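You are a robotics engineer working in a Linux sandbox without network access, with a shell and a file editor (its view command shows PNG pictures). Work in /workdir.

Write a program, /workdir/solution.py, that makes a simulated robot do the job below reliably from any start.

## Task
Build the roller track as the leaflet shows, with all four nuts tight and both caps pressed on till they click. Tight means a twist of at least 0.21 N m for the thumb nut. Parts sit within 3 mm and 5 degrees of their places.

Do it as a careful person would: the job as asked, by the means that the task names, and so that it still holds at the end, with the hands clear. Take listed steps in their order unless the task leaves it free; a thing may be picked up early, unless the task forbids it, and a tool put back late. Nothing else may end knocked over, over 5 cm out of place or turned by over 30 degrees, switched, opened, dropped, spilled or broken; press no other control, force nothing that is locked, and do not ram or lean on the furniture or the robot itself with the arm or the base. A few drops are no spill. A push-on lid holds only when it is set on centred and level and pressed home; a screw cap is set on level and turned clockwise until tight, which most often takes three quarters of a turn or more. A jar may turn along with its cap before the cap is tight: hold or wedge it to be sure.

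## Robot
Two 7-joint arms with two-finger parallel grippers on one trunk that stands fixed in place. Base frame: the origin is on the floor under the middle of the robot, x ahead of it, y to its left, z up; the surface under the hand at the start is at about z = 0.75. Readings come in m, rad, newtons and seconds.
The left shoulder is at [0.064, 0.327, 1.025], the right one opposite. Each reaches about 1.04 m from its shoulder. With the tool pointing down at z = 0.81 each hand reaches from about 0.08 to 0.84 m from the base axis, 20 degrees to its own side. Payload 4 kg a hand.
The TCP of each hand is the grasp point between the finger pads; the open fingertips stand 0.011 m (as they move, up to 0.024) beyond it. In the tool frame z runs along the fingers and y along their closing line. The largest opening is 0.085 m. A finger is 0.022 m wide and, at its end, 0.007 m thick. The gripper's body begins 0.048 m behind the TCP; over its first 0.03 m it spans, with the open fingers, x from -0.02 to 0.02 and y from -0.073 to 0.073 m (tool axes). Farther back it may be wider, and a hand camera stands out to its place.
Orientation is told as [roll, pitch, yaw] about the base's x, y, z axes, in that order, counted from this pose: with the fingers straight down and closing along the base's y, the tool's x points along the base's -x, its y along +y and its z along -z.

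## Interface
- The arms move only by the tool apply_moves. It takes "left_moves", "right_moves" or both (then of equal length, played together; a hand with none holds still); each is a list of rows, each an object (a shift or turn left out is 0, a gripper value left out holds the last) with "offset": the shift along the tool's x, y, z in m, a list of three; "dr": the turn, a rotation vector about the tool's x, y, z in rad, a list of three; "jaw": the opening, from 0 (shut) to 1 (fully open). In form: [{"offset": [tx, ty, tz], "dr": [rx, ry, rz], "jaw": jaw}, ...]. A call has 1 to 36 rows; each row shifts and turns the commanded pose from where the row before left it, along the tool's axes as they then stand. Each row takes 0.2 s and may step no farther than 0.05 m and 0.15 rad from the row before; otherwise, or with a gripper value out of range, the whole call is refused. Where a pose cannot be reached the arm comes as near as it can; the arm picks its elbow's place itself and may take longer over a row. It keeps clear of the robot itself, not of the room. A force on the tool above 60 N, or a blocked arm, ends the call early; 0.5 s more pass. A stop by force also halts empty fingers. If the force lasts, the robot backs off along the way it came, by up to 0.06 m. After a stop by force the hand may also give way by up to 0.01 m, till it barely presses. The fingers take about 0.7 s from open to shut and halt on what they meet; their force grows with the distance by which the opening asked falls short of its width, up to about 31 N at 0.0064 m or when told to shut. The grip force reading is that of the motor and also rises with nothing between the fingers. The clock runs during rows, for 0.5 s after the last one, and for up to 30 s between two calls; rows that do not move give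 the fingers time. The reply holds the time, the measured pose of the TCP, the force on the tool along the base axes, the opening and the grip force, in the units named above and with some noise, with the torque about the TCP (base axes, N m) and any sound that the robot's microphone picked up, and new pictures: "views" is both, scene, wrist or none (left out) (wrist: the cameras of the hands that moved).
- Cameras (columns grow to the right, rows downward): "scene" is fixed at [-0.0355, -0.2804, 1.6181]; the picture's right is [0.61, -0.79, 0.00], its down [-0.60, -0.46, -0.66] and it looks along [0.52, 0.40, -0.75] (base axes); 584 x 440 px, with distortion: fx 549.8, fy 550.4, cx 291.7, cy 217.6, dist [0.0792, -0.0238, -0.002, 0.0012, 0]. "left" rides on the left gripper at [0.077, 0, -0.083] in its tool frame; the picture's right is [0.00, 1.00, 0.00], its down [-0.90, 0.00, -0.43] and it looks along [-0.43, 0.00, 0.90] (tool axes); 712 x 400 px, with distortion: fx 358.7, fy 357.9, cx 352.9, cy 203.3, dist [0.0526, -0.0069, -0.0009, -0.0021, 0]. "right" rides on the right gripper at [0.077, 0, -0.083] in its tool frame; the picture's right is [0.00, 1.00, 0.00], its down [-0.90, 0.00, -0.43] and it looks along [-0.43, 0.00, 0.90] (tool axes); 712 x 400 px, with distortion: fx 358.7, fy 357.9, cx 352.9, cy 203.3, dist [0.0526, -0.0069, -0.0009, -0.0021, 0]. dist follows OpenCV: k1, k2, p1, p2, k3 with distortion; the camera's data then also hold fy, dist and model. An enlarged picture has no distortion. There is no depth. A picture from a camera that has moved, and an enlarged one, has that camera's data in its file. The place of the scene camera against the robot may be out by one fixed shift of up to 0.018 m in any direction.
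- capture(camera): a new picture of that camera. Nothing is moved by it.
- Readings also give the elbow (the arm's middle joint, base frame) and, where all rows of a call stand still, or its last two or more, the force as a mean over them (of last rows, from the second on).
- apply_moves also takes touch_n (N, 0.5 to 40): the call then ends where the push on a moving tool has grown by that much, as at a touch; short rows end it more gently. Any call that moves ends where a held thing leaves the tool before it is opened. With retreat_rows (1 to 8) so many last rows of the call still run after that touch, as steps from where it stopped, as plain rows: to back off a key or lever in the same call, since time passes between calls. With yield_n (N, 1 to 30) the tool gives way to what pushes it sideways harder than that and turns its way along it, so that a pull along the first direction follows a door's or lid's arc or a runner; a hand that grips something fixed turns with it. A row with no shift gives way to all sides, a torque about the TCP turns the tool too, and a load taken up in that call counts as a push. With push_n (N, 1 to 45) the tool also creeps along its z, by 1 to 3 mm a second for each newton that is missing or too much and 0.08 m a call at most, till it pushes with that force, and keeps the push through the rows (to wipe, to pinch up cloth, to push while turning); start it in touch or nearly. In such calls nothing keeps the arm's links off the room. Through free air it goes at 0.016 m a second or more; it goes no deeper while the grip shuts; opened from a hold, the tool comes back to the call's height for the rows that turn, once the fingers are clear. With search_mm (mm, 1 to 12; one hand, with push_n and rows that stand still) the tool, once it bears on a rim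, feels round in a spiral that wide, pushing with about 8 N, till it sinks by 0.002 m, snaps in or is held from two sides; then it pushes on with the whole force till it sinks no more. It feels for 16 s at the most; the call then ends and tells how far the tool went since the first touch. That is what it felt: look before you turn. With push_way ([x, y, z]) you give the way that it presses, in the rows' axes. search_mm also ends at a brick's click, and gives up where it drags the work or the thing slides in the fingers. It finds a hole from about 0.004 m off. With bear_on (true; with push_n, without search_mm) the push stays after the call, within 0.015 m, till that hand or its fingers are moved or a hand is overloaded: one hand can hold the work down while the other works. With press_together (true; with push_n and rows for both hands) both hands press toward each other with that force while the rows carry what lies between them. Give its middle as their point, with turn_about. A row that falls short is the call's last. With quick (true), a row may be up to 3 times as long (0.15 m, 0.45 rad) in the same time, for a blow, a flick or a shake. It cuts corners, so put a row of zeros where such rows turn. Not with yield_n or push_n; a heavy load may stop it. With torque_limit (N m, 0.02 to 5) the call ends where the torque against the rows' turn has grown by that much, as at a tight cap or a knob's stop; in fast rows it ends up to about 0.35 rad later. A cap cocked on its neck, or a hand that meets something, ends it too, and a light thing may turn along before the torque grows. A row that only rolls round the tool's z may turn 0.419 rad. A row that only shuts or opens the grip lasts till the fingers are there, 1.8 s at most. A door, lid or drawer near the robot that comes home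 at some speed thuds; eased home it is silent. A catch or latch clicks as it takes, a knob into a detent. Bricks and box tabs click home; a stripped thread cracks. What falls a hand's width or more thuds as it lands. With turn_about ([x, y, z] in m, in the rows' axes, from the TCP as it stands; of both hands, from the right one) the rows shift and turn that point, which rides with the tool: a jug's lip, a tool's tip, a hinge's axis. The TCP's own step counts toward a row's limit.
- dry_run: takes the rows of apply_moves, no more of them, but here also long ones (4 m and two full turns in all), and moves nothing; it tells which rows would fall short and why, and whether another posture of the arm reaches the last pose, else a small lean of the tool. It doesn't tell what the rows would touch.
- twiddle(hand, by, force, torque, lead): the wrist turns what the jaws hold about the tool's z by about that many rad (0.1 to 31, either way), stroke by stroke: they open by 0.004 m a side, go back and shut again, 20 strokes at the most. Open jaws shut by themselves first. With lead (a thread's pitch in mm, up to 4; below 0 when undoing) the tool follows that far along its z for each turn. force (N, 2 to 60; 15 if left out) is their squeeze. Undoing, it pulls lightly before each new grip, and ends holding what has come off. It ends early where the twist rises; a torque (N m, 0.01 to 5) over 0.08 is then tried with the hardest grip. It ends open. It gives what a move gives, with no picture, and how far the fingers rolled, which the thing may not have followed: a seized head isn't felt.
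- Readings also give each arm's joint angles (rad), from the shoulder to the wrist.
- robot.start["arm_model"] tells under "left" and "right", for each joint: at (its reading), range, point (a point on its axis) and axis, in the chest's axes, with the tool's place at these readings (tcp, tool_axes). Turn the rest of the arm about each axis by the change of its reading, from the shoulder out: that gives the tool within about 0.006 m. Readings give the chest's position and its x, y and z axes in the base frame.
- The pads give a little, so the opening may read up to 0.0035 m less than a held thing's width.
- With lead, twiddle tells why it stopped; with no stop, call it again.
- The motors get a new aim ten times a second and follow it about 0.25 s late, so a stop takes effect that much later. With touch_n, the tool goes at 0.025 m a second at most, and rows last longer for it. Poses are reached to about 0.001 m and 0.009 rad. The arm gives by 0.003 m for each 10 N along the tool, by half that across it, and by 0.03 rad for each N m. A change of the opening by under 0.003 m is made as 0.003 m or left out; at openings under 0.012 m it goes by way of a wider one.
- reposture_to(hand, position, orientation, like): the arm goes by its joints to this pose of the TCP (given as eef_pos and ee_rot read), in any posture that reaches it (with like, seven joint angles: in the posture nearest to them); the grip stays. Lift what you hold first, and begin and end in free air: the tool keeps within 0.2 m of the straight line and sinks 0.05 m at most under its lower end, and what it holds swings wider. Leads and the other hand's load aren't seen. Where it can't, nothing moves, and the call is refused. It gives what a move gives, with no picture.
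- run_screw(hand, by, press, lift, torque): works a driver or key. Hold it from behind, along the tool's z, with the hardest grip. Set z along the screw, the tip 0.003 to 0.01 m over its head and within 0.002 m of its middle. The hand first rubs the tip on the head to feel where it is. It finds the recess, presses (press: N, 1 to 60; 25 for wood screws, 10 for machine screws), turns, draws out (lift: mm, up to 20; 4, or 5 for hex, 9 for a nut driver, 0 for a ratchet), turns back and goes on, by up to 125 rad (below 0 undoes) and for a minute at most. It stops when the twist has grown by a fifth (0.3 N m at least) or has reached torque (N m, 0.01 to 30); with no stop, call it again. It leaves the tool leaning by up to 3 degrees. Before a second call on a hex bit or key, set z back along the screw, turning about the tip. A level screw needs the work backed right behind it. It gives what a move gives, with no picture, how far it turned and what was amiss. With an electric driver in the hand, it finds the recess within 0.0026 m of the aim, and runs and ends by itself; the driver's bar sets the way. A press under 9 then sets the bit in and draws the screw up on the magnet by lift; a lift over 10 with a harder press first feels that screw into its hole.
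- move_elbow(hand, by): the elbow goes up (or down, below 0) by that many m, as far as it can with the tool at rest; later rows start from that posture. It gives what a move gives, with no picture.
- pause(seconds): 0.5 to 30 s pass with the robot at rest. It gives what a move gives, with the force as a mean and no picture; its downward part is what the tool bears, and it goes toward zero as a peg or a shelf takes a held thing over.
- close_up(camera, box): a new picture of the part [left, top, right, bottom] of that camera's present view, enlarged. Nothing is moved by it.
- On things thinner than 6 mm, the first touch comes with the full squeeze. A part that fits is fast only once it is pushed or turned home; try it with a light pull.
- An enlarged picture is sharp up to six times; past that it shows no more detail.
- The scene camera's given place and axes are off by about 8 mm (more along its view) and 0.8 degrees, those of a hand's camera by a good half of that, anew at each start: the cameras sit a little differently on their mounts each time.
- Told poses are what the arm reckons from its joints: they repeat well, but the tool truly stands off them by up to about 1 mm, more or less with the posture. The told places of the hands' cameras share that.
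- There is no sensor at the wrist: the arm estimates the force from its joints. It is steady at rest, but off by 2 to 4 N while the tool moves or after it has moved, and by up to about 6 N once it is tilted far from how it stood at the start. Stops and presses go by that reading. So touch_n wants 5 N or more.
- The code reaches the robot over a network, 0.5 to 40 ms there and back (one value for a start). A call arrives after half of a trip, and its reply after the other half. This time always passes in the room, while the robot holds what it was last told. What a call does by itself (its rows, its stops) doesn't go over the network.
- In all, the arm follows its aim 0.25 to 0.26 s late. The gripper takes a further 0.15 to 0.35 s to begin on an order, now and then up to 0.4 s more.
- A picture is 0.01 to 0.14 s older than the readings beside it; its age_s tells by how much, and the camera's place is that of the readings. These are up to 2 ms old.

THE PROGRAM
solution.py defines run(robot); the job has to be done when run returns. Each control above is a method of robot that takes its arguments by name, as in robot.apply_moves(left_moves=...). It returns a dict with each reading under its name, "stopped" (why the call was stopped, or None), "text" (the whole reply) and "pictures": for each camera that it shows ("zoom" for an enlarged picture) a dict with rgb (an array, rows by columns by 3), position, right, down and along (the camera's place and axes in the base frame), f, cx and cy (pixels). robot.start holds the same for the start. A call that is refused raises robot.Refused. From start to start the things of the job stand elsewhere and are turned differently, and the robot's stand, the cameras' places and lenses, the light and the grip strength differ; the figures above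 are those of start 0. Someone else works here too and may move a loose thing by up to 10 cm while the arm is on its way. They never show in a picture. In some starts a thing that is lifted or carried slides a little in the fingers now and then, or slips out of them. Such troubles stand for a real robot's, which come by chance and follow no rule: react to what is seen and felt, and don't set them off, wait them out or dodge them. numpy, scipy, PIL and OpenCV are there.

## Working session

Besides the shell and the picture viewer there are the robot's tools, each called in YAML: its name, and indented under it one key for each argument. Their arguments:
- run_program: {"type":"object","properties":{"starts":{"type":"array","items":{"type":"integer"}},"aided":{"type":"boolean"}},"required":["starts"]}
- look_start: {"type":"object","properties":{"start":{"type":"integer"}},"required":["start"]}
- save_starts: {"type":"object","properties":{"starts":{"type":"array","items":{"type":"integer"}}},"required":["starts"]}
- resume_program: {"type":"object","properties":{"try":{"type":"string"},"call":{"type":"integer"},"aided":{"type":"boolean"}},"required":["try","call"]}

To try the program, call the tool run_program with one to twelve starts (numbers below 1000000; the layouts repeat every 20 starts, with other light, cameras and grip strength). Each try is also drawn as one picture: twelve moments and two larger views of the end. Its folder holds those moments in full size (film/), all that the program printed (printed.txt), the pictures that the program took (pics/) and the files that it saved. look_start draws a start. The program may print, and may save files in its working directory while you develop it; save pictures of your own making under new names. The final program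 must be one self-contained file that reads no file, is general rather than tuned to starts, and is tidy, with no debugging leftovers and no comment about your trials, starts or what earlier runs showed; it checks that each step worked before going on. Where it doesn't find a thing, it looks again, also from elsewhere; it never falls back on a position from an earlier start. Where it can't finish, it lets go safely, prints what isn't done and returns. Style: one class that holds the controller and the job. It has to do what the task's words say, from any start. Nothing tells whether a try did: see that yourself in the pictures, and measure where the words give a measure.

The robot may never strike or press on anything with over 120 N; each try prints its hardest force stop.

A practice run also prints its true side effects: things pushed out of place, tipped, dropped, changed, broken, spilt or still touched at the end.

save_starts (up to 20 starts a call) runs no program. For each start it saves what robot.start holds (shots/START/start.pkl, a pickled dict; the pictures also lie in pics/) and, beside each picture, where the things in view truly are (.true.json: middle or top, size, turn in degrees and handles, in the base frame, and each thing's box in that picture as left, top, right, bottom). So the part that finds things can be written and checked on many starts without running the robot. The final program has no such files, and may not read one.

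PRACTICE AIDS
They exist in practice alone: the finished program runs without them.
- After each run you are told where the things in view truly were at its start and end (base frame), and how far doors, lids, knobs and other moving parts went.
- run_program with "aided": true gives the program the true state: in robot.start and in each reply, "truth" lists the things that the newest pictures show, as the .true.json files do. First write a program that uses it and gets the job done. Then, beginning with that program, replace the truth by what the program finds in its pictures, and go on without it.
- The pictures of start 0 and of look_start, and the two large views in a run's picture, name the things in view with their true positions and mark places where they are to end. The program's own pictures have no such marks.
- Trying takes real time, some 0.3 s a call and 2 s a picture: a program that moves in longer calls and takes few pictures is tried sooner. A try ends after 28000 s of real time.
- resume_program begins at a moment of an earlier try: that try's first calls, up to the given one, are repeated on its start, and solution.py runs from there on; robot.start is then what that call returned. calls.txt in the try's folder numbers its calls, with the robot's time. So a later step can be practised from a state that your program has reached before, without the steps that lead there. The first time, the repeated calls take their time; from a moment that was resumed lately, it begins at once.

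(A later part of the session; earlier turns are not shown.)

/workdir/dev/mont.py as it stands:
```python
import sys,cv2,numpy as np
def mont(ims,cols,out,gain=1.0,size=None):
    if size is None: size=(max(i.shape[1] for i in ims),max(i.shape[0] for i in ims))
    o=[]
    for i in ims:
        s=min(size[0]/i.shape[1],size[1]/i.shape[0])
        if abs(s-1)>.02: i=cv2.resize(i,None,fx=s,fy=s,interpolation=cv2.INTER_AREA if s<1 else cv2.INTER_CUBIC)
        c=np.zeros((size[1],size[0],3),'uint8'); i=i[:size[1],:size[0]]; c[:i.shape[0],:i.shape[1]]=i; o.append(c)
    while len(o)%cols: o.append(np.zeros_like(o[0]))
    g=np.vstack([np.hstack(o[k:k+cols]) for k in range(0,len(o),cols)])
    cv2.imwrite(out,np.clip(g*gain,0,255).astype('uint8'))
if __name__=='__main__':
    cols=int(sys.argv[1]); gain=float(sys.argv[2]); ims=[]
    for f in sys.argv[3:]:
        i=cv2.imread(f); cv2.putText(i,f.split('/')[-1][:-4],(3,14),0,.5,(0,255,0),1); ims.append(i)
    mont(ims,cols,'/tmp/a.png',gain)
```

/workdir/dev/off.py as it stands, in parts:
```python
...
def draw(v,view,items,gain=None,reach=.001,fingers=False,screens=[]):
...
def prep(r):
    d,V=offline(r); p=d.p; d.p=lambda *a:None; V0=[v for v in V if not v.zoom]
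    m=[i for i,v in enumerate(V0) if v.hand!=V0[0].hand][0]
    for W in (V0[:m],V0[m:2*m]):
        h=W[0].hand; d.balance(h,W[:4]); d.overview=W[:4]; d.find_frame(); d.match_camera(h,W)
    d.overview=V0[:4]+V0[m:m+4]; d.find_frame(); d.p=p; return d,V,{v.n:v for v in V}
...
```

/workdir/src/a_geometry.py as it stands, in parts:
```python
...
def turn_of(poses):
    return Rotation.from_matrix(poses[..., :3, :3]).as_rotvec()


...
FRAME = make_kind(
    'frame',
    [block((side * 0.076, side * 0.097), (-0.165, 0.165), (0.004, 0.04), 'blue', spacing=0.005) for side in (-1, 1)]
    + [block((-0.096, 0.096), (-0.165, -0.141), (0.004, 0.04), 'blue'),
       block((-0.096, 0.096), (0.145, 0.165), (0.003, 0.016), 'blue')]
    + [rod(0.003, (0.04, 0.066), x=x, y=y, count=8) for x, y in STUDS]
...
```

run_program:
  starts: [13,3,19,9,2,0]
  aided: true

```text
start 13: the program ran to its end; ended at 1279 s after 426 calls; force stops 0; side effects: none; picture: runs/011_start13/film.png
truly, at the start (base frame, m): track frame middle [0.56, 0.025, 0.797], turned -90.0 degrees; steel roller middle [0.37, 0.325, 0.774], turned 0.0 degrees; steel roller middle [0.424, 0.325, 0.774], turned 0.0 degrees; steel roller middle [0.478, 0.325, 0.774], turned 0.0 degrees; steel roller middle [0.532, 0.325, 0.774], turned 0.0 degrees; steel roller middle [0.586, 0.325, 0.774], turned 0.0 degrees; steel roller middle [0.64, 0.325, 0.774], turned 0.0 degrees; guide rail middle [0.42, 0.03, 0.765], turned -90.0 degrees; guide rail middle [0.368, 0.03, 0.765], turned -90.0 degrees; end stop middle [0.691, -0.25, 0.765], turned 176.0 degrees; thumb nut middle [0.455, -0.218, 0.766], turned 174.0 degrees; thumb nut middle [0.353, -0.276, 0.766], turned -136.0 degrees; peg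 cap middle [0.415, -0.205, 0.766], turned 78.0 degrees; thumb nut middle [0.539, -0.233, 0.766], turned 148.0 degrees; thumb nut middle [0.434, -0.391, 0.758], turned -125.0 degrees; peg cap middle [0.356, -0.359, 0.766], turned 39.0 degrees
truly, at the end (base frame, m): track frame middle [0.56, 0.025, 0.797], turned -90.0 degrees; steel roller middle [0.56, 0.165, 0.792], turned 91.0 degrees; steel roller middle [0.56, 0.114, 0.792], turned -90.0 degrees; steel roller middle [0.561, 0.065, 0.792], turned -90.0 degrees; steel roller middle [0.56, -0.036, 0.792], turned -90.0 degrees; steel roller middle [0.56, -0.085, 0.792], turned -90.0 degrees; steel roller middle [0.561, 0.014, 0.792], turned -90.0 degrees; guide rail middle [0.476, 0.039, 0.805], turned -90.0 degrees; guide rail middle [0.646, 0.04, 0.805], turned -90.0 degrees; end stop middle [0.56, -0.129, 0.813], turned 90.0 degrees; thumb nut middle [0.475, -0.06, 0.82], turned -111.0 degrees; thumb nut middle [0.645, -0.06, 0.82], turned -28.0 degrees; peg cap middle [0.515, -0.128, 0.836], turned 100.0 degrees; thumb nut middle [0.475, 0.14, 0.82], turned 74.0 degrees; thumb nut middle [0.645, 0.14, 0.82], turned -174.0 degrees; peg cap middle [0.605, -0.128, 0.836], turned 98.0 degrees
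At 269 s: the thumb nut is not where it was.
sim 1279.3 real 2185 calls 426

start 3: the program ran to its end; ended at 635 s after 383 calls; force stops 0; side effects: none; picture: runs/011_start3/film.png
truly, at the start (base frame, m): track frame middle [0.66, 0.075, 0.797], turned -90.0 degrees; steel roller middle [0.47, 0.375, 0.774], turned 0.0 degrees; steel roller middle [0.524, 0.375, 0.774], turned 0.0 degrees; steel roller middle [0.578, 0.375, 0.774], turned 0.0 degrees; steel roller middle [0.632, 0.375, 0.774], turned 0.0 degrees; steel roller middle [0.686, 0.375, 0.774], turned 0.0 degrees; steel roller middle [0.74, 0.375, 0.774], turned 0.0 degrees; guide rail middle [0.52, 0.08, 0.765], turned -90.0 degrees; guide rail middle [0.468, 0.08, 0.765], turned -90.0 degrees; end stop middle [0.762, -0.13, 0.773], turned 90.0 degrees; thumb nut middle [0.512, -0.131, 0.766], turned -175.0 degrees; thumb nut middle [0.699, -0.341, 0.758], turned 95.0 degrees; peg cap middle [0.481, -0.236, 0.766], turned 161.0 degrees; thumb nut middle [0.607, -0.159, 0.766], turned 169.0 degrees; thumb nut middle [0.465, -0.111, 0.766], turned -138.0 degrees; peg cap middle [0.79, -0.328, 0.758], turned -158.0 degrees
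truly, at the end (base frame, m): track frame middle [0.591, 0.081, 0.797], turned -86.0 degrees; steel roller middle [0.583, 0.22, 0.792], turned -86.0 degrees; steel roller middle [0.586, 0.171, 0.792], turned -86.0 degrees; steel roller middle [0.593, 0.071, 0.792], turned -86.0 degrees; steel roller middle [0.6, -0.029, 0.792], turned -86.0 degrees; steel roller middle [0.597, 0.022, 0.792], turned -86.0 degrees; steel roller middle [0.588, 0.12, 0.792], turned -86.0 degrees; guide rail middle [0.495, 0.089, 0.805], turned -92.0 degrees; guide rail middle [0.675, 0.103, 0.805], turned -86.0 degrees; end stop middle [0.761, -0.13, 0.773], turned 90.0 degrees; thumb nut middle [0.512, -0.01, 0.826], turned -77.0 degrees; thumb nut middle [0.699, -0.341, 0.758], turned 95.0 degrees; peg cap middle [0.48, -0.236, 0.766], turned 161.0 degrees; thumb nut middle [0.606, -0.159, 0.766], turned 169.0 degrees; thumb nut middle [0.464, -0.111, 0.766], turned -138.0 degrees; peg cap middle [0.79, -0.328, 0.758], turned -158.0 degrees
At 412 s: the fingers met something above the guide rail.
At 468 s: the fingers met something above the guide rail.
At 520 s: the fingers met something above the guide rail.
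At 570 s: the fingers met something above the guide rail.
At 625 s: the fingers met something above the guide rail.
Not done: 4 of 4 thumb nuts.
Not done: 1 of 1 end stops.
Not done: 2 of 2 caps.
sim 635.0 real 816 calls 383

start 19: the program ran to its end; ended at 1974 s after 671 calls; force stops 0; side effects: none; picture: runs/011_start19/film.png
truly, at the start (base frame, m): track frame middle [0.61, 0.075, 0.797], turned -90.0 degrees; steel roller middle [0.42, 0.375, 0.774], turned 0.0 degrees; steel roller middle [0.474, 0.375, 0.774], turned 0.0 degrees; steel roller middle [0.528, 0.375, 0.774], turned 0.0 degrees; steel roller middle [0.582, 0.375, 0.774], turned 0.0 degrees; steel roller middle [0.636, 0.375, 0.774], turned 0.0 degrees; steel roller middle [0.69, 0.375, 0.774], turned 0.0 degrees; guide rail middle [0.47, 0.08, 0.765], turned -90.0 degrees; guide rail middle [0.418, 0.08, 0.765], turned -90.0 degrees; end stop middle [0.524, -0.174, 0.773], turned 91.0 degrees; thumb nut middle [0.755, -0.031, 0.758], turned -67.0 degrees; thumb nut middle [0.445, -0.308, 0.766], turned -151.0 degrees; peg cap middle [0.692, -0.201, 0.766], turned -120.0 degrees; thumb nut middle [0.455, -0.12, 0.766], turned -24.0 degrees; thumb nut middle [0.395, -0.168, 0.766], turned 101.0 degrees; peg cap middle [0.593, -0.351, 0.758], turned -1.0 degrees
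truly, at the end (base frame, m): 
truly, parts that move: flat cup carton first short base flap turns from 90 (shut) to 0 (open) degrees: 0.1 at the start, 0.1 to 0.1 on the way, 0.1 at the end; flat sock carton first short base flap turns from 90 (shut) to 0 (open) degrees: 0 at the start, 0 to 0 on the way, 0 at the end; flat sock carton first long base flap turns from 90 (shut) to 0 (open) degrees: 0 at the start, 0 to 0 on the way, 0 at the end; flat cup carton second long base flap turns from 90 (shut) to 0 (open) degrees: 0 at the start, 0 to 0 on the way, 0 at the end
At 1395 s: the cap does not go into its seat.
At 1538 s: the cap does not go into its seat.
At 1679 s: the cap does not go into its seat.
At 1819 s: the cap does not go into its seat.
At 1956 s: the cap does not go into its seat.
Not done: 2 of 2 caps.
sim 1974.0 real 4326 calls 671

start 9: the program ran to its end; ended at 1846 s after 703 calls; force stops 0; side effects: none; picture: runs/011_start9/film.png
truly, at the start (base frame, m): track frame middle [0.664, 0.079, 0.797], turned -90.0 degrees; steel roller middle [0.475, 0.38, 0.774], turned 0.0 degrees; steel roller middle [0.529, 0.38, 0.774], turned 0.0 degrees; steel roller middle [0.583, 0.379, 0.774], turned 0.0 degrees; steel roller middle [0.637, 0.379, 0.774], turned 0.0 degrees; steel roller middle [0.691, 0.379, 0.774], turned 0.0 degrees; steel roller middle [0.745, 0.379, 0.774], turned 0.0 degrees; guide rail middle [0.524, 0.085, 0.765], turned -90.0 degrees; guide rail middle [0.472, 0.085, 0.765], turned -90.0 degrees; end stop middle [0.809, -0.215, 0.76], turned 170.0 degrees; thumb nut middle [0.548, -0.172, 0.766], turned -54.0 degrees; thumb nut middle [0.476, -0.278, 0.766], turned -139.0 degrees; peg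 cap middle [0.492, -0.149, 0.766], turned 29.0 degrees; thumb nut middle [0.699, -0.186, 0.766], turned 85.0 degrees; thumb nut middle [0.453, -0.215, 0.766], turned -44.0 degrees; peg cap middle [0.48, -0.341, 0.758], turned 67.0 degrees
truly, at the end (base frame, m): track frame middle [0.579, 0.084, 0.797], turned -83.0 degrees; steel roller middle [0.564, 0.223, 0.792], turned -83.0 degrees; steel roller middle [0.57, 0.174, 0.792], turned -83.0 degrees; steel roller middle [0.583, 0.074, 0.792], turned -83.0 degrees; steel roller middle [0.595, -0.024, 0.792], turned -83.0 degrees; steel roller middle [0.589, 0.025, 0.792], turned 97.0 degrees; steel roller middle [0.575, 0.124, 0.792], turned -83.0 degrees; guide rail middle [0.493, 0.088, 0.805], turned -83.0 degrees; guide rail middle [0.663, 0.11, 0.805], turned -83.0 degrees; end stop middle [0.598, -0.067, 0.813], turned 97.0 degrees; thumb nut middle [0.506, -0.011, 0.82], turned -163.0 degrees; thumb nut middle [0.674, 0.011, 0.82], turned -124.0 degrees; peg cap middle [0.554, -0.073, 0.836], turned 130.0 degrees; thumb nut middle [0.481, 0.188, 0.82], turned 10.0 degrees; thumb nut middle [0.649, 0.209, 0.82], turned -25.0 degrees; peg cap middle [0.643, -0.062, 0.836], turned -10.0 degrees
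At 122 s: the roller does not go into its seat.
At 198 s: the roller does not go into its seat.
At 296 s: the roller does not go into its seat.
At 776 s: the thumb nut is not where it was.
sim 1845.8 real 2978 calls 703

start 2: the program ran to its end; ended at 511 s after 326 calls; force stops 0; side effects: none; picture: runs/011_start2/film.png
truly, at the start (base frame, m): track frame middle [0.71, -0.025, 0.797], turned -90.0 degrees; steel roller middle [0.52, 0.275, 0.774], turned 0.0 degrees; steel roller middle [0.574, 0.275, 0.774], turned 0.0 degrees; steel roller middle [0.628, 0.275, 0.774], turned 0.0 degrees; steel roller middle [0.682, 0.275, 0.774], turned 0.0 degrees; steel roller middle [0.736, 0.275, 0.774], turned 0.0 degrees; steel roller middle [0.79, 0.275, 0.774], turned 0.0 degrees; guide rail middle [0.57, -0.02, 0.765], turned -90.0 degrees; guide rail middle [0.518, -0.02, 0.765], turned -90.0 degrees; end stop middle [0.685, -0.248, 0.773], turned -90.0 degrees; thumb nut middle [0.585, -0.252, 0.766], turned 115.0 degrees; thumb nut middle [0.69, -0.36, 0.766], turned -49.0 degrees; peg cap middle [0.702, -0.288, 0.766], turned -146.0 degrees; thumb nut middle [0.858, -0.209, 0.758], turned -102.0 degrees; thumb nut middle [0.765, -0.439, 0.758], turned -4.0 degrees; peg cap middle [0.688, -0.432, 0.758], turned 7.0 degrees
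truly, at the end (base frame, m): track frame middle [0.71, -0.025, 0.797], turned -90.0 degrees; steel roller middle [0.52, 0.275, 0.774], turned 0.0 degrees; steel roller middle [0.574, 0.275, 0.774], turned 0.0 degrees; steel roller middle [0.627, 0.273, 0.774], turned -180.0 degrees; steel roller middle [0.711, -0.135, 0.792], turned -90.0 degrees; steel roller middle [0.711, -0.085, 0.792], turned -90.0 degrees; steel roller middle [0.79, 0.275, 0.774], turned 0.0 degrees; guide rail middle [0.57, -0.02, 0.765], turned -90.0 degrees; guide rail middle [0.518, -0.02, 0.765], turned -90.0 degrees; end stop middle [0.685, -0.248, 0.773], turned -90.0 degrees; thumb nut middle [0.585, -0.252, 0.766], turned 115.0 degrees; thumb nut middle [0.69, -0.36, 0.766], turned -48.0 degrees; peg cap middle [0.702, -0.288, 0.766], turned -146.0 degrees; thumb nut middle [0.858, -0.209, 0.758], turned -102.0 degrees; thumb nut middle [0.765, -0.439, 0.758], turned -4.0 degrees; peg cap middle [0.688, -0.432, 0.758], turned 7.0 degrees
At 118 s: the roller does not go into its seat.
At 197 s: the roller does not go into its seat.
At 318 s: the left hand did not get where it was going (None).
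At 408 s: the roller does not go into its seat.
At 493 s: the roller does not go into its seat.
Not done: 6 of 6 rollers.
Not done: 2 of 2 guide rails.
Not done: 4 of 4 thumb nuts.
Not done: 1 of 1 end stops.
Not done: 2 of 2 caps.
sim 511.4 real 623 calls 326

start 0: the program ran to its end; ended at 1257 s after 400 calls; force stops 0; side effects: none; picture: runs/011_start0/film.png
truly, at the start (base frame, m): track frame middle [0.51, 0.125, 0.797], turned -90.0 degrees; steel roller middle [0.32, 0.425, 0.774], turned 0.0 degrees; steel roller middle [0.374, 0.425, 0.774], turned 0.0 degrees; steel roller middle [0.428, 0.425, 0.774], turned 0.0 degrees; steel roller middle [0.482, 0.425, 0.774], turned 0.0 degrees; steel roller middle [0.536, 0.425, 0.774], turned 0.0 degrees; steel roller middle [0.59, 0.425, 0.774], turned 0.0 degrees; guide rail middle [0.37, 0.13, 0.765], turned -90.0 degrees; guide rail middle [0.318, 0.13, 0.765], turned -90.0 degrees; end stop middle [0.378, -0.102, 0.773], turned -101.0 degrees; thumb nut middle [0.363, -0.17, 0.766], turned 109.0 degrees; thumb nut middle [0.626, -0.27, 0.762], turned -45.0 degrees; peg cap middle [0.657, -0.069, 0.758], turned 140.0 degrees; thumb nut middle [0.579, -0.155, 0.766], turned 29.0 degrees; thumb nut middle [0.506, -0.291, 0.758], turned 33.0 degrees; peg cap middle [0.551, -0.252, 0.766], turned 159.0 degrees
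truly, at the end (base frame, m): track frame middle [0.51, 0.125, 0.797], turned -90.0 degrees; steel roller middle [0.508, 0.264, 0.792], turned -90.0 degrees; steel roller middle [0.509, 0.215, 0.792], turned -90.0 degrees; steel roller middle [0.511, 0.165, 0.792], turned -90.0 degrees; steel roller middle [0.51, 0.065, 0.792], turned -90.0 degrees; steel roller middle [0.511, 0.015, 0.792], turned -90.0 degrees; steel roller middle [0.51, 0.115, 0.792], turned -90.0 degrees; guide rail middle [0.424, 0.14, 0.805], turned -90.0 degrees; guide rail middle [0.594, 0.14, 0.805], turned -90.0 degrees; end stop middle [0.51, -0.029, 0.813], turned -90.0 degrees; thumb nut middle [0.424, 0.24, 0.82], turned 141.0 degrees; thumb nut middle [0.595, 0.04, 0.82], turned -53.0 degrees; peg cap middle [0.465, -0.028, 0.836], turned 39.0 degrees; thumb nut middle [0.425, 0.04, 0.82], turned 121.0 degrees; thumb nut middle [0.594, 0.24, 0.82], turned 26.0 degrees; peg cap middle [0.555, -0.028, 0.836], turned -83.0 degrees
sim 1257.2 real 2299 calls 400
```

```bash
cd /workdir && cat dev/ev.sh dev/calls.sh; dev/ev.sh 011_start2 '.' 200 | head -70
```

```text
#!/bin/bash
# events of a run: ev.sh RUN [grep pattern] [width]
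grep -v '^#[0-9]* t[0-9]*     ' /workdir/runs/$1/trace.txt | grep -E "${2:-.}" | sed 's/ true yaw/ ty/; s/np.float64//g; s/array//g; s/  */ /g' | cut -c1-${3:-170}
#!/bin/bash
# calls.sh RUN first last [width]
awk -v a=$2 -v b=$3 '{n=substr($1,2)+0; if(n>=a&&n<=b)print}' /workdir/runs/$1/trace.txt | sed -E 's/  */ /g; s/ true yaw.*//; s/array//g; s/Mz [-0-9.]* //' | cut -c1-${4:-230}
#23 t36 calib right [1.1 2.3 1.8] [ 1.3 -4.7 2.3] sup 0.75 frame [ 0.7098 -0.0244 0.7559] z[0. 0. 1.] x[ 1. -0.] err [-0.2 0.6 -1.6] ty -90.0 tilt 0
#47 t77 calib left [-1.7 -4.8 3.1] [8. 4.4 1.1] sup 0.72 frame [ 0.7098 -0.0243 0.7559] z[0. 0. 1.] x[1. 0.001] err [-0.2 0.7 -1.6] ty -90.0 tilt 0
#47 t77 survey frame [ 0.7097 -0.0244 0.7559] z[0. 0. 1.] x[1. 0.001] err [-0.3 0.6 -1.6] ty -90.0 tilt 0 [('rolle', [0.71, 0.71, 0.7, 0.7, 0.68, 0.56]), ('guide', [0.97, 0.93]), ('thumb', [0.94, 0.91
#47 t77 plan roller {} 0.1s ('left', 0.75, 'pick', ([ 90., -10., 0.]), 'place', ([-179., -15., -10.]), 'grip', ([-0. , 0. , 12.9]))
#50 t98 identify sup 0.75 last 0.81 roller [0.6814 0.2757 0.7723] z[-0. 1. 0.] x[-0. 0.] err [-0.6 0.7 -1.7] ty 0.0 tilt 90
#50 t98 plan roller {} 0.0s ('left', 0.74, 'pick', ([ 90., -10., -0.]), 'place', ([-179., -15., -10.]), 'grip', ([-0. , -0. , 12.9]))
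#57 t108 inhand sup 0.64/0.71 [-0.3 -0.5 0.2] [ 1. -1. -1.] roller [ 0.7095 -0.1335 0.8126] z[ 1. 0. -0.] x[0. 0.258] err [-0.5 0.5 0.6] ty -91.0 tilt 90
#58 t108 track sup 0.87 [ 3.8 -0.9 0. ] yaw 0.3 err [ 3.6 -0.3 -1.6] ty -90.0 tilt 0
#61 t111 inhand sup 0.66/0.74 [-0.3 0.4 0.2] [-0. -3. 1.] roller [ 0.7148 -0.1338 0.8121] z[ 1. -0. -0.01] x[0.014 0.258] err [-1.2 0.2 -0.9] ty -90.0 tilt 90
#62 t111 track sup 0.92 [-1.9 0.3 -0. ] yaw -0.8 err [ 1.6 0.1 -1.6] ty -90.0 tilt 0
#65 t114 inhand sup 0.67/0.73 [-0.3 -0.3 0.2] [ 1. -1. -1.] roller [ 0.7108 -0.1339 0.8136] z[ 1. 0. -0.] x[0.003 0.255] err [-1.2 0.1 -0.4] ty -80.0 tilt 87
#66 t114 track sup 0.89 [ 1.5 -0.4 0. ] yaw -0.6 err [ 3.1 -0.4 -1.6] ty -90.0 tilt 0
#69 t116 inhand sup 0.68/0.74 [0. 0.2 0.2] [-1. -0. 1.] roller [ 0.7128 -0.1356 0.8124] z[ 1. -0.01 -0.01] x[0.008 0.263] err [-1.2 -0.6 -1.6] ty -81.0 tilt 88
#70 t116 track sup 0.91 [-0.6 0.2 -0. ] yaw -1.0 err [ 2.5 -0.2 -1.6] ty -90.0 tilt 0
#71 t118 TROUBLE the roller does not go into its seat
#100 t159 survey frame [ 0.7096 -0.0241 0.7559] z[0. 0. 1.] x[1. 0.001] err [-0.4 0.9 -1.6] ty -90.0 tilt 0 [('rolle', [0.72, 0.72, 0.72, 0.71, 0.7, 0.69]), ('guide', [0.94, 0.87]), ('thumb', [0.94, 0
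#100 t159 plan roller {} 0.0s ('left', 0.81, 'pick', ([ 90., -10., -0.]), 'place', ([-179., -15., -10.]), 'grip', ([-0. , -0. , 12.9]))
#103 t174 identify sup 0.78 last 0.82 roller [0.7355 0.2757 0.7722] z[-0. 1. 0.] x[-0. 0.] err [-0.5 0.7 -1.8] ty 0.0 tilt 90
#103 t174 plan roller {} 0.0s ('left', 0.73, 'pick', ([ 90., -10., -0.]), 'place', ([-179., -15., -10.]), 'grip', ([-0. , -0. , 12.9]))
#110 t185 inhand sup 0.65/0.76 [-0.5 -0. 0.2] [-0. -3. 0.] roller [ 0.7102 -0.1326 0.8141] z[1. 0. 0.] x[-0. 0.255] err [-0.8 -0.6 -0.9] ty -90.0 tilt 90
#111 t185 track sup 0.88 [ 3.4 -0.4 0. ] yaw 0.2 err [ 3. 0.6 -1.6] ty -90.0 tilt 0
#114 t188 inhand sup 0.68/0.74 [0.2 0.1 0.2] [-0. -1. 0.] roller [ 0.7132 -0.1342 0.814 ] z[ 1. -0. -0.01] x[0.007 0.254] err [-0.8 -0.2 -2. ] ty -86.0 tilt 89
#115 t188 track sup 0.91 [-0.8 -0.6 0. ] yaw -0.4 err [ 2.2 -0.1 -1.6] ty -90.0 tilt 0
#118 t192 inhand sup 0.69/0.75 [-0.3 -0. 0.2] [ 0. 0. -0.] roller [ 0.7104 -0.1332 0.812 ] z[ 1. 0.01 -0.01] x[0.013 0.263] err [-0.6 -0.2 -2. ] ty -81.0 tilt 88
#119 t192 track sup 0.90 [ 1. -0.3 0. ] yaw -0.7 err [ 3.2 -0.3 -1.6] ty -90.0 tilt 0
#122 t195 inhand sup 0.70/0.77 [ 0.1 -0.2 0.1] [ 0. 1. -0.] roller [ 0.7117 -0.1349 0.8114] z[ 1. 0.01 -0.01] x[0.01 0.259] err [-1.3 0.1 -2.6] ty -71.0 tilt 86
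#123 t195 track sup 0.91 [-0.5 0.3 -0. ] yaw -0.2 err [ 2.7 -0.1 -1.6] ty -90.0 tilt 0
#124 t197 TROUBLE the roller does not go into its seat
#153 t240 survey frame [ 0.7097 -0.0239 0.7559] z[0. 0. 1.] x[1. 0.001] err [-0.3 1.1 -1.6] ty -90.0 tilt 0 [('rolle', [0.75, 0.72, 0.7, 0.69, 0.67, 0.64]), ('guide', [0.96, 0.95]), ('thumb', [0.92, 0
#153 t240 plan roller {} 0.0s ('left', 0.78, 'pick', ([ 90., -10., 0.]), 'place', ([-179., -15., -10.]), 'grip', ([-0. , -0. , 12.9]))
#156 t256 identify sup 0.79 last 0.85 roller [0.6814 0.2763 0.7722] z[ 0. 1. -0.] x[-0. -0.] err [-0.6 1.3 -1.8] ty 0.0 tilt 90
#156 t256 plan roller {} 0.0s ('left', 0.73, 'pick', ([ 90., -10., 0.]), 'place', ([-179., -15., -10.]), 'grip', ([-0. , -0. , 12.9]))
#163 t266 inhand sup 0.66/0.70 [-0.1 -0.6 0.2] [ 1. -0. -1.] roller [ 0.7093 -0.1339 0.8137] z[ 1. 0. -0.] x[0.001 0.26 ] err [ 0.3 0.1 -1.3] ty -91.0 tilt 90
#164 t266 track sup 0.86 [ 4.2 -1. 0. ] yaw 0.4 err [ 3.9 0.1 -1.6] ty -90.0 tilt 0
#167 t269 inhand sup 0.70/0.73 [-0.1 0.1 0.2] [-0. -2. 0.] roller [ 0.7152 -0.1331 0.8125] z[1. 0. 0.] x[-0.001 0.256] err [-0.8 -0.1 -2.5] ty -86.0 tilt 89
#168 t269 track sup 0.75 [-2.2 -0.2 -0. ] yaw -8.8 err [ 1.7 -0.1 -1.6] ty -90.0 tilt 0
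#173 t275 track sup 0.85 [-2. 0.4 -0. ] yaw -0.6 err [-0.3 0.3 -1.6] ty -90.0 tilt 0
#174 t275 confirm sup 0.78 [ 1.6 -0.6 1.3] roller [ 0.7112 -0.1353 0.7912] z[ 1. -0. -0.] x[-0.003 -0. ] err [ 0.2 -0.3 -0.8] ty -90.0 tilt 90
#174 t275 plan roller {} 0.1s ('left', 0.59, 'pick', ([-90., 10., 0.]), 'place', ([-179., -15., -10.]), 'grip', ([ 0. , 0. , 12.6]))
#177 t280 identify sup 0.76 last 0.80 roller [0.7354 0.2753 0.7728] z[0. 1. 0.] x[0. 0.] err [ 0.4 0.3 -1.2] ty 0.0 tilt 90
#177 t280 plan roller {} 0.1s ('left', 0.46, 'pick', ([-90., 10., -0.]), 'place', ([-179., -15., -10.]), 'grip', ([-0. , -0. , 12.6]))
#184 t291 inhand sup 0.68/0.75 [-0.8 -0.1 -0.1] [ 0. 1. -0.] roller [ 0.7086 -0.0849 0.8116] z[-1. -0. 0.] x[ 0.001 -0.262] err [-0.4 0.1 -0.4] ty -90.0 tilt 90
#185 t291 track sup 0.88 [ 4.3 -0.5 0. ] yaw 0.0 err [ 4. -0.3 -1.6] ty -90.0 tilt 0
#188 t293 inhand sup 0.68/0.72 [-0.8 0.1 0.2] [ 0. -4. -0.] roller [ 0.7152 -0.0842 0.8132] z[-1. -0. 0.] x[-0.003 -0.26 ] err [-0.8 -0.2 -0.8] ty -87.0 tilt 91
#189 t293 track sup 0.81 [-2.7 -0.1 -0. ] yaw -7.9 err [ 1.3 -0.3 -1.6] ty -90.0 tilt 0
#194 t300 track sup 0.83 [-1.6 0.4 0. ] yaw 0.3 err [-0.3 0.1 -1.6] ty -90.0 tilt 0
#195 t300 confirm sup 0.76 [ 1.4 -0.5 1.5] roller [ 0.7111 -0.0854 0.7914] z[ 1. -0. -0.] x[-0.002 -0. ] err [ 0.1 0.6 -0.6] ty -90.0 tilt 90
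#195 t300 plan roller {} 0.0s ('left', 0.54, 'pick', ([-90., 10., 0.]), 'place', ([-180., 0., -10.]), 'grip', ([ 0. , 0. , 12.6]))
#198 t304 identify sup 0.74 last 0.83 roller [0.6279 0.2757 0.7727] z[ 0. 1. -0.] x[-0. -0.] err [-0.1 0.7 -1.3] ty 0.0 tilt 90
#198 t304 plan roller {} 0.0s ('left', 0.4, 'pick', ([-90., 10., -0.]), 'place', ([-180., 0., -10.]), 'grip', ([ 0. , 0. , 12.6]))
#205 t314 inhand sup 0.51/0.75 [ 0.2 0.2 -2.4] [ -0. 122. 0.] roller [ 0.7089 -0.0356 0.8157] z[-0.99 0. -0.12] x[ 0.124 -0.003] err [0.9 0.4 3.7] ty -20.0 tilt 91
#206 t314 track sup 0.71 [3.5 1.1 0. ] yaw -0.3 err [ 3.2 1.2 -1.6] ty -90.0 tilt 0
#208 t318 TROUBLE the left hand did not get where it was going (None)
#237 t366 survey frame [ 0.7098 -0.024 0.7559] z[0. 0. 1.] x[ 1. -0.] err [-0.2 1. -1.6] ty -90.0 tilt 0 [('rolle', [0.7, 0.7, 0.7, 0.69]), ('guide', [0.97, 0.93]), ('thumb', [0.93, 0.92, 0.79, 0.77])
#237 t366 plan roller {} 0.0s ('left', 0.44, 'pick', ([ 90., -10., -0.]), 'place', ([180., -0., -10.]), 'grip', ([-0. , 0. , 12.6]))
#240 t386 identify sup 0.77 last 0.82 roller [0.6279 0.2751 0.7721] z[-0. 1. 0.] x[-0. 0.] err [-0.1 1.1 -1.9] ty 0.0 tilt 90
#240 t386 plan roller {} 0.0s ('left', 0.38, 'pick', ([ 90., -10., -0.]), 'place', ([180., -0., -10.]), 'grip', ([-0. , -0. , 12.6]))
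#247 t396 inhand sup 0.68/0.74 [-0.5 -0.2 0.1] [ 0. -1. -1.] roller [ 0.7094 -0.0339 0.8111] z[ 1. -0.01 0. ] x[-0.001 0.003] err [-0.6 0.1 -1.9] ty -94.0 tilt 90
#248 t396 track sup 0.69 [4.1 0.2 0. ] yaw 0.2 err [ 3.9 1.2 -1.6] ty -90.0 tilt 0
#251 t400 inhand sup 0.65/0.74 [-0.5 -0.1 0. ] [ 0. 1. -0.] roller [ 0.7134 -0.0329 0.8137] z[ 1. 0. -0.] x[0.003 0.001] err [-0.6 0.1 -2.3] ty -3.0 tilt 85
#252 t400 track sup 0.76 [-1.3 0.4 0. ] yaw 1.8 err [ 2.5 1.6 -1.6] ty -90.0 tilt 0
#255 t403 inhand sup 0.67/0.76 [ 0. -0.1 0.1] [-0. 2. 0.] roller [ 0.7126 -0.0319 0.811 ] z[ 1. 0. -0.] x[ 0.003 -0.003] err [-1.4 1.1 -3. ] ty 2.0 tilt 85
#256 t403 track sup 0.76 [ 0.5 -0. 0. ] yaw 2.4 err [ 3. 1.5 -1.6] ty -90.0 tilt 0
#259 t406 inhand sup 0.69/0.81 [-0.2 -0.5 0. ] [ 1. 2. -2.] roller [ 0.7126 -0.0314 0.8113] z[ 1. 0. -0.01] x[0.013 0.003] err [-1.4 0.6 -2.7] ty -3.0 tilt 85
#260 t406 track sup 0.76 [-0.6 0.1 0. ] yaw 3.0 err [ 2.4 1.7 -1.6] ty -90.0 tilt 0
#261 t408 TROUBLE the roller does not go into its seat
#290 t451 survey frame [ 0.7098 -0.024 0.7559] z[0. 0. 1.] x[1. 0.001] err [-0.2 1. -1.6] ty -90.0 tilt 0 [('rolle', [0.72, 0.72, 0.72, 0.69]), ('guide', [0.96, 0.89]), ('thumb', [0.94, 0.94, 0.9, 0.7
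#290 t451 plan roller {} 0.0s ('left', 0.45, 'pick', ([ 90., -10., -0.]), 'place', ([-180., 0., -10.]), 'grip', ([ 0. , -0. , 12.6]))
#293 t470 identify sup 0.77 last 0.81 roller [0.6271 0.2744 0.7724] z[-0.01 1. 0. ] x[-0. 0.] err [-0.9 1.4 -1.6] ty 0.0 tilt 90
#293 t470 plan roller {} 0.0s ('left', 0.38, 'pick', ([ 90., -10., -0.]), 'place', ([-180., 0., -10.]), 'grip', ([ 0. , 0. , 12.6]))
```

```bash
cd /workdir && cat dev/off.py; cat dev/sub.py; dev/ev.sh 011_start9 'calib|track|TROUB|confirm' 150 | head -50
```

```text
# offline harness with the real class: exec(open('/workdir/dev/off.py').read())
import sys,pickle,time,json,os,glob; sys.path.insert(0,'/workdir/dev')
from mont import mont
_p=sorted(glob.glob('/workdir/src/*.py'))
exec(''.join(open(f).read() for f in _p)+open('/workdir/dev/wrap.py').read())
def offline(run):
    s=int(run.split('start')[1].split('_')[0]); st=pickle.load(open(f'/workdir/shots/{s%20}/start.pkl','rb'))
    cwd=os.getcwd(); os.chdir('/tmp'); d=Dev(Record(start=st)); os.chdir(cwd); d.f=sys.stdout
    d.things=json.load(open(f'/workdir/shots/{s%20}/pics/000_scene.true.json'))['things']; d.truth=d.things
    out=[]
    for e in pickle.load(open(f'/workdir/runs/{run}/log.pkl','rb')):
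        for k,p in e['pictures'].items():
            h=e['args'].get('camera',k)
            if h=='scene': continue
            d.state=e; w=d.make_view(h,p); w.truth=e.get('truth'); w.zoom=k=='zoom'; w.opening=e[h+'_width']; w.n=e['n']; w.state=e; out.append(w)
    return d,out
def draw(v,view,items,gain=None,reach=.001,fingers=False,screens=[]):
    gain=gain or 130/np.median(view.rgb)
    im=np.clip(view.rgb[...,::-1]*gain,0,255).astype('uint8').copy(); cam=v.camera(view)
    for kind,T in items:
        t=v.trace(kind,T,view,reach,screens)
        for r in t:
            u=project(view,cam,r[:3])[0]; ok=abs(r[7])<.0004+r[6]
            cv2.circle(im,(int(u[0]*8),int(u[1]*8)),8,(0,255,0) if ok else (0,0,255),-1,cv2.LINE_AA,3)
    if fingers:
        for b in finger_blocks(view.opening):
            c=project(view,cam,placed(view.tool,b.corners))[0]; cv2.polylines(im,[cv2.convexHull(np.clip(c,-2000,2000).astype('i4'))],True,(255,0,255),1)
    return im
def prep(r):
    d,V=offline(r); p=d.p; d.p=lambda *a:None; V0=[v for v in V if not v.zoom]
    m=[i for i,v in enumerate(V0) if v.hand!=V0[0].hand][0]
    for W in (V0[:m],V0[m:2*m]):
        h=W[0].hand; d.balance(h,W[:4]); d.overview=W[:4]; d.find_frame(); d.match_camera(h,W)
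    d.overview=V0[:4]+V0[m:m+4]; d.find_frame(); d.p=p; return d,V,{v.n:v for v in V}
def truth(v,kind,near):
    ts=[t for t in v.truth if t['name']==NAMES.get(kind.name,kind.name)]; return min(ts,key=lambda t:norm(np.array(t['centre'])-near))
def crop(d,v,items,point,half,size=420,pts=None):
    im=draw(d,v,[]); cam=d.camera(v); u,z=project(v,cam,point); h=int(half*v.focal[0]/z); s=size/(2*h)
    c=cv2.resize(cv2.getRectSubPix(im,(2*h,2*h),(float(u[0]),float(u[1]))),(size,size),interpolation=cv2.INTER_CUBIC)
    for k,T in items:
        for t in d.trace(k,T,v,.001,[]):
            w=(project(v,cam,t[:3])[0]-u+h)*s; cv2.circle(c,(int(w[0]),int(w[1])),2,(0,255,0) if abs(t[7])<.0004 else (0,0,255),-1)
    return c
def sub(p,*pairs):
    p='/workdir/'+p; s=open(p).read()
    for a,b in pairs:
        assert a in s,(p,a); s=s.replace(a,b)
    open(p,'w').write(s)
def redef(p,name,new):
    """replace method/function `name` (up to next def/decorator/section at the same indent) by new text"""
    import re
    p='/workdir/'+p; s=open(p).read()
    m=re.search(r'^( *)(@staticmethod\n *)?def '+name+r'\(',s,re.M); ind=m.group(1)
    e=re.search(r'^\n+(?=%s(def |@|# ---)|\S)'%ind,s[m.end():],re.M); end=m.end()+e.start() if e else len(s)
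    open(p,'w').write(s[:m.start()]+new.strip('\n')+'\n'+s[end:])
#23 t34 calib right [ 5.8 -1.2 -5.1] [ 3.1 1.7 -1.4] sup 0.69 frame [0.6638 0.0788 0.7565] z[0. 0. 1.] x[ 1. -0.002] err [-0.2 -0.2 -1. ] ty -90.0 til
#47 t78 calib left [ 2.3 -0.3 -3.5] [-1.1 2.7 -1. ] sup 0.72 frame [0.6635 0.0793 0.7565] z[0. 0. 1.] x[ 1. -0.002] err [-0.5 0.3 -1. ] ty -90.0 tilt 
#58 t109 track sup 0.91 [-0.7 -0.2 -0. ] yaw -3.6 err [-1.1 -0.2 -1. ] ty -90.0 tilt 0
#62 t113 track sup 0.89 [ 0.1 -0.1 -0. ] yaw -4.7 err [-1. -0.3 -1. ] ty -90.0 tilt 0
#66 t116 track sup 0.86 [ 0.1 0. -0. ] yaw -4.9 err [-0.9 -0.3 -1. ] ty -90.0 tilt 0
#70 t119 track sup 0.89 [-0.1 -0.4 0. ] yaw -4.9 err [-1. -0.6 -1. ] ty -90.0 tilt 0
#71 t122 TROUBLE the roller does not go into its seat
#111 t186 track sup 0.91 [-0.6 -0.1 -0. ] yaw -4.3 err [-1.1 -0. -1. ] ty -90.0 tilt 0
#115 t190 track sup 0.89 [-0.3 -0.3 -0. ] yaw -4.3 err [-1.3 -0.3 -1. ] ty -90.0 tilt 0
#119 t193 track sup 0.89 [ 0.3 -0. -0. ] yaw -3.9 err [-1. -0.4 -1. ] ty -90.0 tilt 0
#123 t196 track sup 0.88 [-0. -0. -0.] yaw -4.0 err [-1.1 -0.4 -1. ] ty -90.0 tilt 0
#124 t198 TROUBLE the roller does not go into its seat
#164 t263 track sup 0.88 [-0.8 -0.1 0. ] yaw -4.3 err [-1.3 -0.2 -1. ] ty -90.0 tilt 0
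#169 t269 track sup 0.92 [ 0.3 -0.1 -0. ] yaw -3.7 err [-1. -0.3 -1. ] ty -90.0 tilt 0
#170 t269 confirm sup 0.71 [ 1. -0.3 0.9] roller [ 0.6636 -0.0316 0.7914] z[ 1. -0.01 0. ] x[ 0.001 -0. ] err [-0.4 -0.6 -0.6] ty -90.0 tilt 90
#181 t284 track sup 0.91 [ 0. 0.3 -0. ] yaw -3.1 err [-1. 0. -1.] ty -90.0 tilt 0
#185 t287 track sup 0.92 [-0.2 0.1 -0. ] yaw -3.3 err [-1.2 0.2 -1. ] ty -90.0 tilt 0
#189 t290 track sup 0.92 [ 0.2 -0.2 -0. ] yaw -3.2 err [-1. -0.1 -1. ] ty -90.0 tilt 0
#193 t293 track sup 0.91 [-0. 0.2 -0. ] yaw -3.2 err [-1. 0.2 -1. ] ty -90.0 tilt 0
#194 t296 TROUBLE the roller does not go into its seat
#234 t365 track sup 0.92 [-0.7 0.1 -0. ] yaw -2.9 err [-1.2 0.1 -1. ] ty -90.0 tilt 0
#239 t371 track sup 0.86 [ 0.2 -0.2 0. ] yaw -3.0 err [-0.9 -0.1 -1. ] ty -90.0 tilt 0
#240 t371 confirm sup 0.75 [ 0.5 -0. 0.5] roller [0.6634 0.0189 0.791 ] z[ 1. -0. -0.01] x[-0.01 -0. ] err [-0.6 -0.1 -1. ] ty 90.0 tilt 90
#251 t386 track sup 0.75 [-0.1 -2.2 -0. ] yaw -2.6 err [-1. -2.3 -1. ] ty -90.0 tilt 0
#256 t392 track sup 0.86 [-0. 2.4 -0. ] yaw -2.3 err [-1.1 0.1 -1. ] ty -90.0 tilt 0
#257 t392 confirm sup 0.79 [ 0.5 -0.7 0. ] roller [0.6634 0.0684 0.7906] z[ 1. -0. -0.02] x[-0.018 -0. ] err [-0.6 -0.6 -1.4] ty -90.0 tilt 90
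#268 t406 track sup 0.87 [-0.1 -0.1 -0. ] yaw -1.6 err [-1.1 -0. -1. ] ty -90.0 tilt 0
#273 t413 track sup 0.92 [ 0.2 0.2 -0. ] yaw -1.1 err [-1. 0.2 -1. ] ty -90.0 tilt 0
#274 t413 confirm sup 0.77 [-0.3 -0.2 -0.2] roller [0.6628 0.119 0.7904] z[ 1. 0. -0.02] x[-0.018 -0. ] err [-1.2 -0. -1.6] ty -90.0 tilt 90
#285 t427 track sup 0.86 [-0.1 -0.3 -0. ] yaw -1.7 err [-1. -0.2 -1. ] ty -90.0 tilt 0
#290 t433 track sup 0.79 [ 0. -0.2 -0. ] yaw -1.5 err [-1. -0.4 -1. ] ty -90.0 tilt 0
#291 t433 confirm sup 0.70 [ 1.1 -0. 0.5] roller [0.6642 0.1686 0.7911] z[ 1. -0. -0.01] x[-0.008 -0. ] err [-0.8 -0.4 -0.9] ty -90.0 tilt 90
#302 t449 track sup 0.87 [ 0.1 -0.1 0. ] yaw -1.3 err [-0.9 -0.5 -1. ] ty -90.0 tilt 0
#307 t455 track sup 0.90 [ 0.3 -0. 0. ] yaw -1.3 err [-0.6 -0.5 -1. ] ty -90.0 tilt 0
#308 t455 confirm sup 0.83 [ 1.5 -0. 0.9] roller [0.6651 0.2185 0.7914] z[ 1. -0. -0.] x[-0.002 0. ] err [-0.9 -0.5 -0.6] ty -91.0 tilt 90
#319 t468 track sup 0.65 [ 0.4 -0. 0. ] yaw -1.7 err [-0.2 -0.5 -1. ] ty -90.0 tilt 0
#324 t475 track sup 0.69 [-0.4 0. 0. ] yaw -0.9 err [-0.6 -0.5 -1. ] ty -90.0 tilt 0
#325 t475 confirm sup 0.92 [0.2 0.3 0.5] guide rail [0.5786 0.0939 0.8041] z[-0. 0. 1.] x[0.002 1. ] err [-0.4 -0.1 -0.9] ty -90.0 tilt 0
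#363 t540 track sup 0.00 [0. 0. 0.] yaw 95.6 err [-0.2 0.5 -1. ] ty -85.0 tilt 0
#368 t547 track sup 0.42 [0. 0. 0.] yaw 95.6 err [-0.2 0.5 -1. ] ty -85.0 tilt 0
#369 t547 confirm sup 0.94 [-0. 0.2 0.1] guide rail [0.703 0.1097 0.8036] z[ 0. -0.01 1. ] x[-0.099 0.995] err [-1. -0.3 -1.4] ty -84.0 tilt 0
#409 t619 track sup 0.91 [ 0.1 -0.4 0. ] yaw 122.3 err [ 0.4 0.2 -1. ] ty -83.0 tilt 0
#415 t642 track sup 0.92 [-0.3 0.2 -0. ] yaw 122.5 err [-0.9 0.4 -1. ] ty -83.0 tilt 0
#416 t642 confirm sup 0.82 [-0.1 -0.5 -0. ] thumb nut [ 0.51 -0.0099 0.8245] z[-0. -0.01 1. ] x[0.993 0.121] err [ 0. -0.9 -1.5] ty -144.0 tilt 0
#454 t713 track sup 0.77 [ 0.2 -0.8 -0. ] yaw 121.4 err [-0.5 -0.5 -1. ] ty -83.0 tilt 0
#459 t718 track sup 0.88 [-0.1 -0. 0. ] yaw 121.0 err [-0.6 -0.6 -1. ] ty -83.0 tilt 0
#460 t718 confirm sup 0.83 [0.1 0.1 0.4] thumb nut [0.4863 0.1884 0.8249] z[-0. -0.01 1. ] x[0.993 0.119] err [ 0.3 -0.6 -1.1] ty 33.0 tilt 0
#489 t776 TROUBLE the thumb nut is not where it was
#523 t840 track sup 0.93 [-0.2 -1.1 -0. ] yaw 128.5 err [ 0.1 -0.2 -1. ] ty -83.0 tilt 0
#529 t863 track sup 0.90 [-0. -0.2 -0. ] yaw 128.4 err [ 0.1 -0.4 -1. ] ty -83.0 tilt 0
```

```bash
cd /workdir && dev/calls.sh 011_start9 48 72 260; dev/calls.sh 011_start9 164 170 260
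```

```text
#48 t97 apply l [0.6376 0.3799 0.9001] [0. 0.01 1.56] F [0.6, 0.9, 0.9] w 0.0551 q [-0.4 0.9 -0.7 1.2 0.5 1.3 1.3] 
#49 t98 apply l [0.6374 0.3792 0.8442] [ 0. -0.01 1.57] F [-1.2, -0.8, 1.5] w 0.0551 q [-0.4 0.9 -0.6 1.3 0.6 1.1 1.3] 
#50 t98 identify sup 0.78 last 0.80 roller [0.6368 0.3791 0.773 ] z[0. 1. 0.] x[0. 0.] err [-0.2 0.1 -1. ]
#50 t98 plan roller {} 0.0s ('left', 0.27, 'pick', ([90., 0., -0.]), 'place', ([180., -15., 0.]), 'grip', ([ 0. , -0. , 12.6]))
#51 t100 apply l [0.6361 0.3793 0.8133] [-0. 0. 1.57] F [-0.3, -0.2, -0.5] w 0.0364 q [-0.4 1. -0.6 1.3 0.6 1.1 1.3] 
#52 t101 apply l [0.6365 0.3798 0.7859] [-0. 0. 1.57] F [-1.7, -0.7, 1.0] w 0.0364 q [-0.4 1. -0.6 1.3 0.6 1. 1.2] 
#53 t102 apply l [0.6367 0.3796 0.786 ] [-0. 0. 1.57] F [1.2, 0.7, 1.0] w 0.0245 q [-0.4 1. -0.6 1.3 0.6 1. 1.2] 
#54 t104 apply l [0.637 0.3791 0.8051] [-0. 0. 1.57] F [-2.0, 0.9, -1.6] w 0.0245 q [-0.4 1. -0.6 1.3 0.6 1.1 1.3] 
#55 t108 apply l [ 0.6627 -0.0284 0.8998] [ 0.26 -0. 3.14] F [-1.7, 1.8, -2.1] w 0.0245 q [ 0.3 1. -0.4 0.7 0.1 1.3 -0.5] 
#56 t109 apply l [ 0.663 -0.0267 0.826 ] [ 0.26 0. -3.14] F [-1.7, 0.3, -1.3] w 0.0245 q [ 0.3 1.1 -0.4 0.8 0.1 1.1 -0.5] 
#57 t109 inhand sup 0.57/0.75 [ 1. 0.5 -1.5] [ 1. 82. 2.] roller [ 0.6646 -0.0302 0.815 ] z[1. 0.02 0.08] x[-0.086 0.253] err [1.6 0.8 3. ]
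#58 t109 track sup 0.91 [-0.7 -0.2 -0. ] yaw -3.6 err [-1.1 -0.2 -1. ]
#59 t112 apply l [ 0.6629 -0.0275 0.8058] [ 0.27 -0.08 3.12] F [0.3, -0.1, 2.4] w 0.0245 q [ 0.3 1.2 -0.4 0.7 0.1 1.2 -0.5] stopped in row 9 (left hand): the force on the tool changed by as much as was asked; the commanded pose now lies on the row's line, as f
#60 t113 apply l [ 0.6611 -0.0281 0.8244] [ 0.26 -0.08 3.12] F [-0.9, 1.5, -1.1] w 0.0245 q [ 0.3 1.2 -0.4 0.7 0.1 1.3 -0.5] 
#61 t113 inhand sup 0.55/0.49 [-1.5 0.3 -0.1] [0. 5. 1.] roller [ 0.6602 -0.0318 0.8136] z[ 1. -0. 0.] x[0. 0.257] err [0.2 0.2 2.6]
#62 t113 track sup 0.89 [ 0.1 -0.1 -0. ] yaw -4.7 err [-1. -0.3 -1. ]
#63 t115 apply l [ 0.665 -0.0273 0.8059] [ 0.26 -0.08 3.12] F [-1.1, 1.9, 0.4] w 0.0245 q [ 0.3 1.2 -0.4 0.7 0.1 1.3 -0.5] stopped in row 8 (left hand): the force on the tool changed by as much as was asked; the commanded pose now lies on the row's line, as fa
#64 t116 apply l [ 0.6626 -0.0275 0.8235] [ 0.26 -0.09 3.12] F [0.0, 1.0, -1.3] w 0.0245 q [ 0.3 1.2 -0.4 0.6 0.1 1.3 -0.5] 
#65 t116 inhand sup 0.67/0.52 [-0.8 -0.1 0.4] [ -0. -12. -1.] roller [ 0.6607 -0.0313 0.8124] z[ 1. -0. -0.02] x[0.018 0.258] err [-0.3 -0.3 2.4]
#66 t116 track sup 0.86 [ 0.1 0. -0. ] yaw -4.9 err [-0.9 -0.3 -1. ]
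#67 t118 apply l [ 0.6644 -0.0276 0.8057] [ 0.26 -0.08 3.12] F [-1.5, 1.5, 1.9] w 0.0245 q [ 0.3 1.2 -0.4 0.7 0.1 1.3 -0.5] stopped in row 8 (left hand): the force on the tool changed by as much as was asked; the commanded pose now lies on the row's line, as f
#68 t119 apply l [ 0.6628 -0.0275 0.8225] [ 0.26 -0.07 3.12] F [0.1, 1.8, -2.4] w 0.0245 q [ 0.3 1.2 -0.4 0.7 0.1 1.3 -0.5] 
#69 t119 inhand sup 0.70/0.63 [-0.1 0.1 0.4] [ -0. -12. -0.] roller [ 0.661 -0.0315 0.811 ] z[ 1. -0.01 -0.01] x[0.011 0.26 ] err [-1. 0.5 2. ]
#70 t119 track sup 0.89 [-0.1 -0.4 0. ] yaw -4.9 err [-1. -0.6 -1. ]
#71 t122 apply l [ 0.6655 -0.0275 0.8059] [ 0.27 -0.06 3.12] F [-0.5, 0.6, 0.7] w 0.0245 q [ 0.3 1.2 -0.4 0.7 0.1 1.2 -0.5] stopped in row 8 (left hand): the force on the tool changed by as much as was asked; the commanded pose now lies on the row's line, as f
#71 t122 TROUBLE the roller does not go into its seat
#72 t123 pause r [ 0.3997 -0.5 1.0297] [ 0. 0. -1.57] F [-0.1, -0.2, -1.4] w 0.0853 q [-0.9 0.2 -0.6 1.7 0.1 1.3 1.9] 
#164 t263 track sup 0.88 [-0.8 -0.1 0. ] yaw -4.3 err [-1.3 -0.2 -1. ]
#165 t266 apply l [ 0.665 -0.028 0.8033] [0.26 0.01 3.14] F [-1.9, 0.3, 0.3] w 0.0245 q [ 0.3 1.1 -0.3 0.9 0.1 1.1 -0.5] stopped in row 9 (left hand): the force on the tool changed by as much as was asked; the commanded pose now lies on the row's line, as far 
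#166 t267 apply l [ 0.6639 -0.027 0.8032] [0.26 0.01 3.14] F [-0.5, 1.0, 1.2] w 0.036 q [ 0.3 1.1 -0.3 0.9 0.1 1.1 -0.5] 
#167 t268 apply l [ 0.6642 -0.0209 0.8274] [0.26 0.01 3.14] F [0.8, 0.4, -0.1] w 0.036 q [ 0.3 1.1 -0.3 0.9 0.1 1.1 -0.5] 
#168 t269 apply l [ 0.6644 -0.021 0.8775] [0.26 0.01 3.14] F [-1.3, 0.7, 1.4] w 0.0598 q [ 0.3 1. -0.3 0.8 0.1 1.2 -0.5] 
#169 t269 track sup 0.92 [ 0.3 -0.1 -0. ] yaw -3.7 err [-1. -0.3 -1. ]
#170 t269 confirm sup 0.71 [ 1. -0.3 0.9] roller [ 0.6636 -0.0316 0.7914] z[ 1. -0.01 0. ] x[ 0.001 -0. ] err [-0.4 -0.6 -0.6]
#170 t269 plan roller {} 0.1s ('left', 0.18, 'pick', ([-90., 0., -0.]), 'place', ([180., -0., 0.]), 'grip', ([ 0. , -0. , 12.6]))
```

```bash
cd /workdir && cat > /tmp/u1.py <<'E'
exec(open('/workdir/dev/off.py').read())
ims=[]
for r,ns in (('011_start2',(58,62)),('011_start9',(58,62))):
    d,V,N=prep(r)
    print(r,d.mount['left'][:3,3],turn_of(d.mount['left']))
    for n in ns:
        v=N[n]; ims.append(draw(d,v,[(FRAME,d.frame.pose)]))
mont(ims,2,'/tmp/a.png')
E
python3 /tmp/u1.py
```

```text
011_start2 [-0.0017 -0.0048  0.0031] [0.008  0.0044 0.0012]
011_start9 [ 0.0023 -0.0003 -0.0035] [-0.0011  0.0027 -0.001 ]
```

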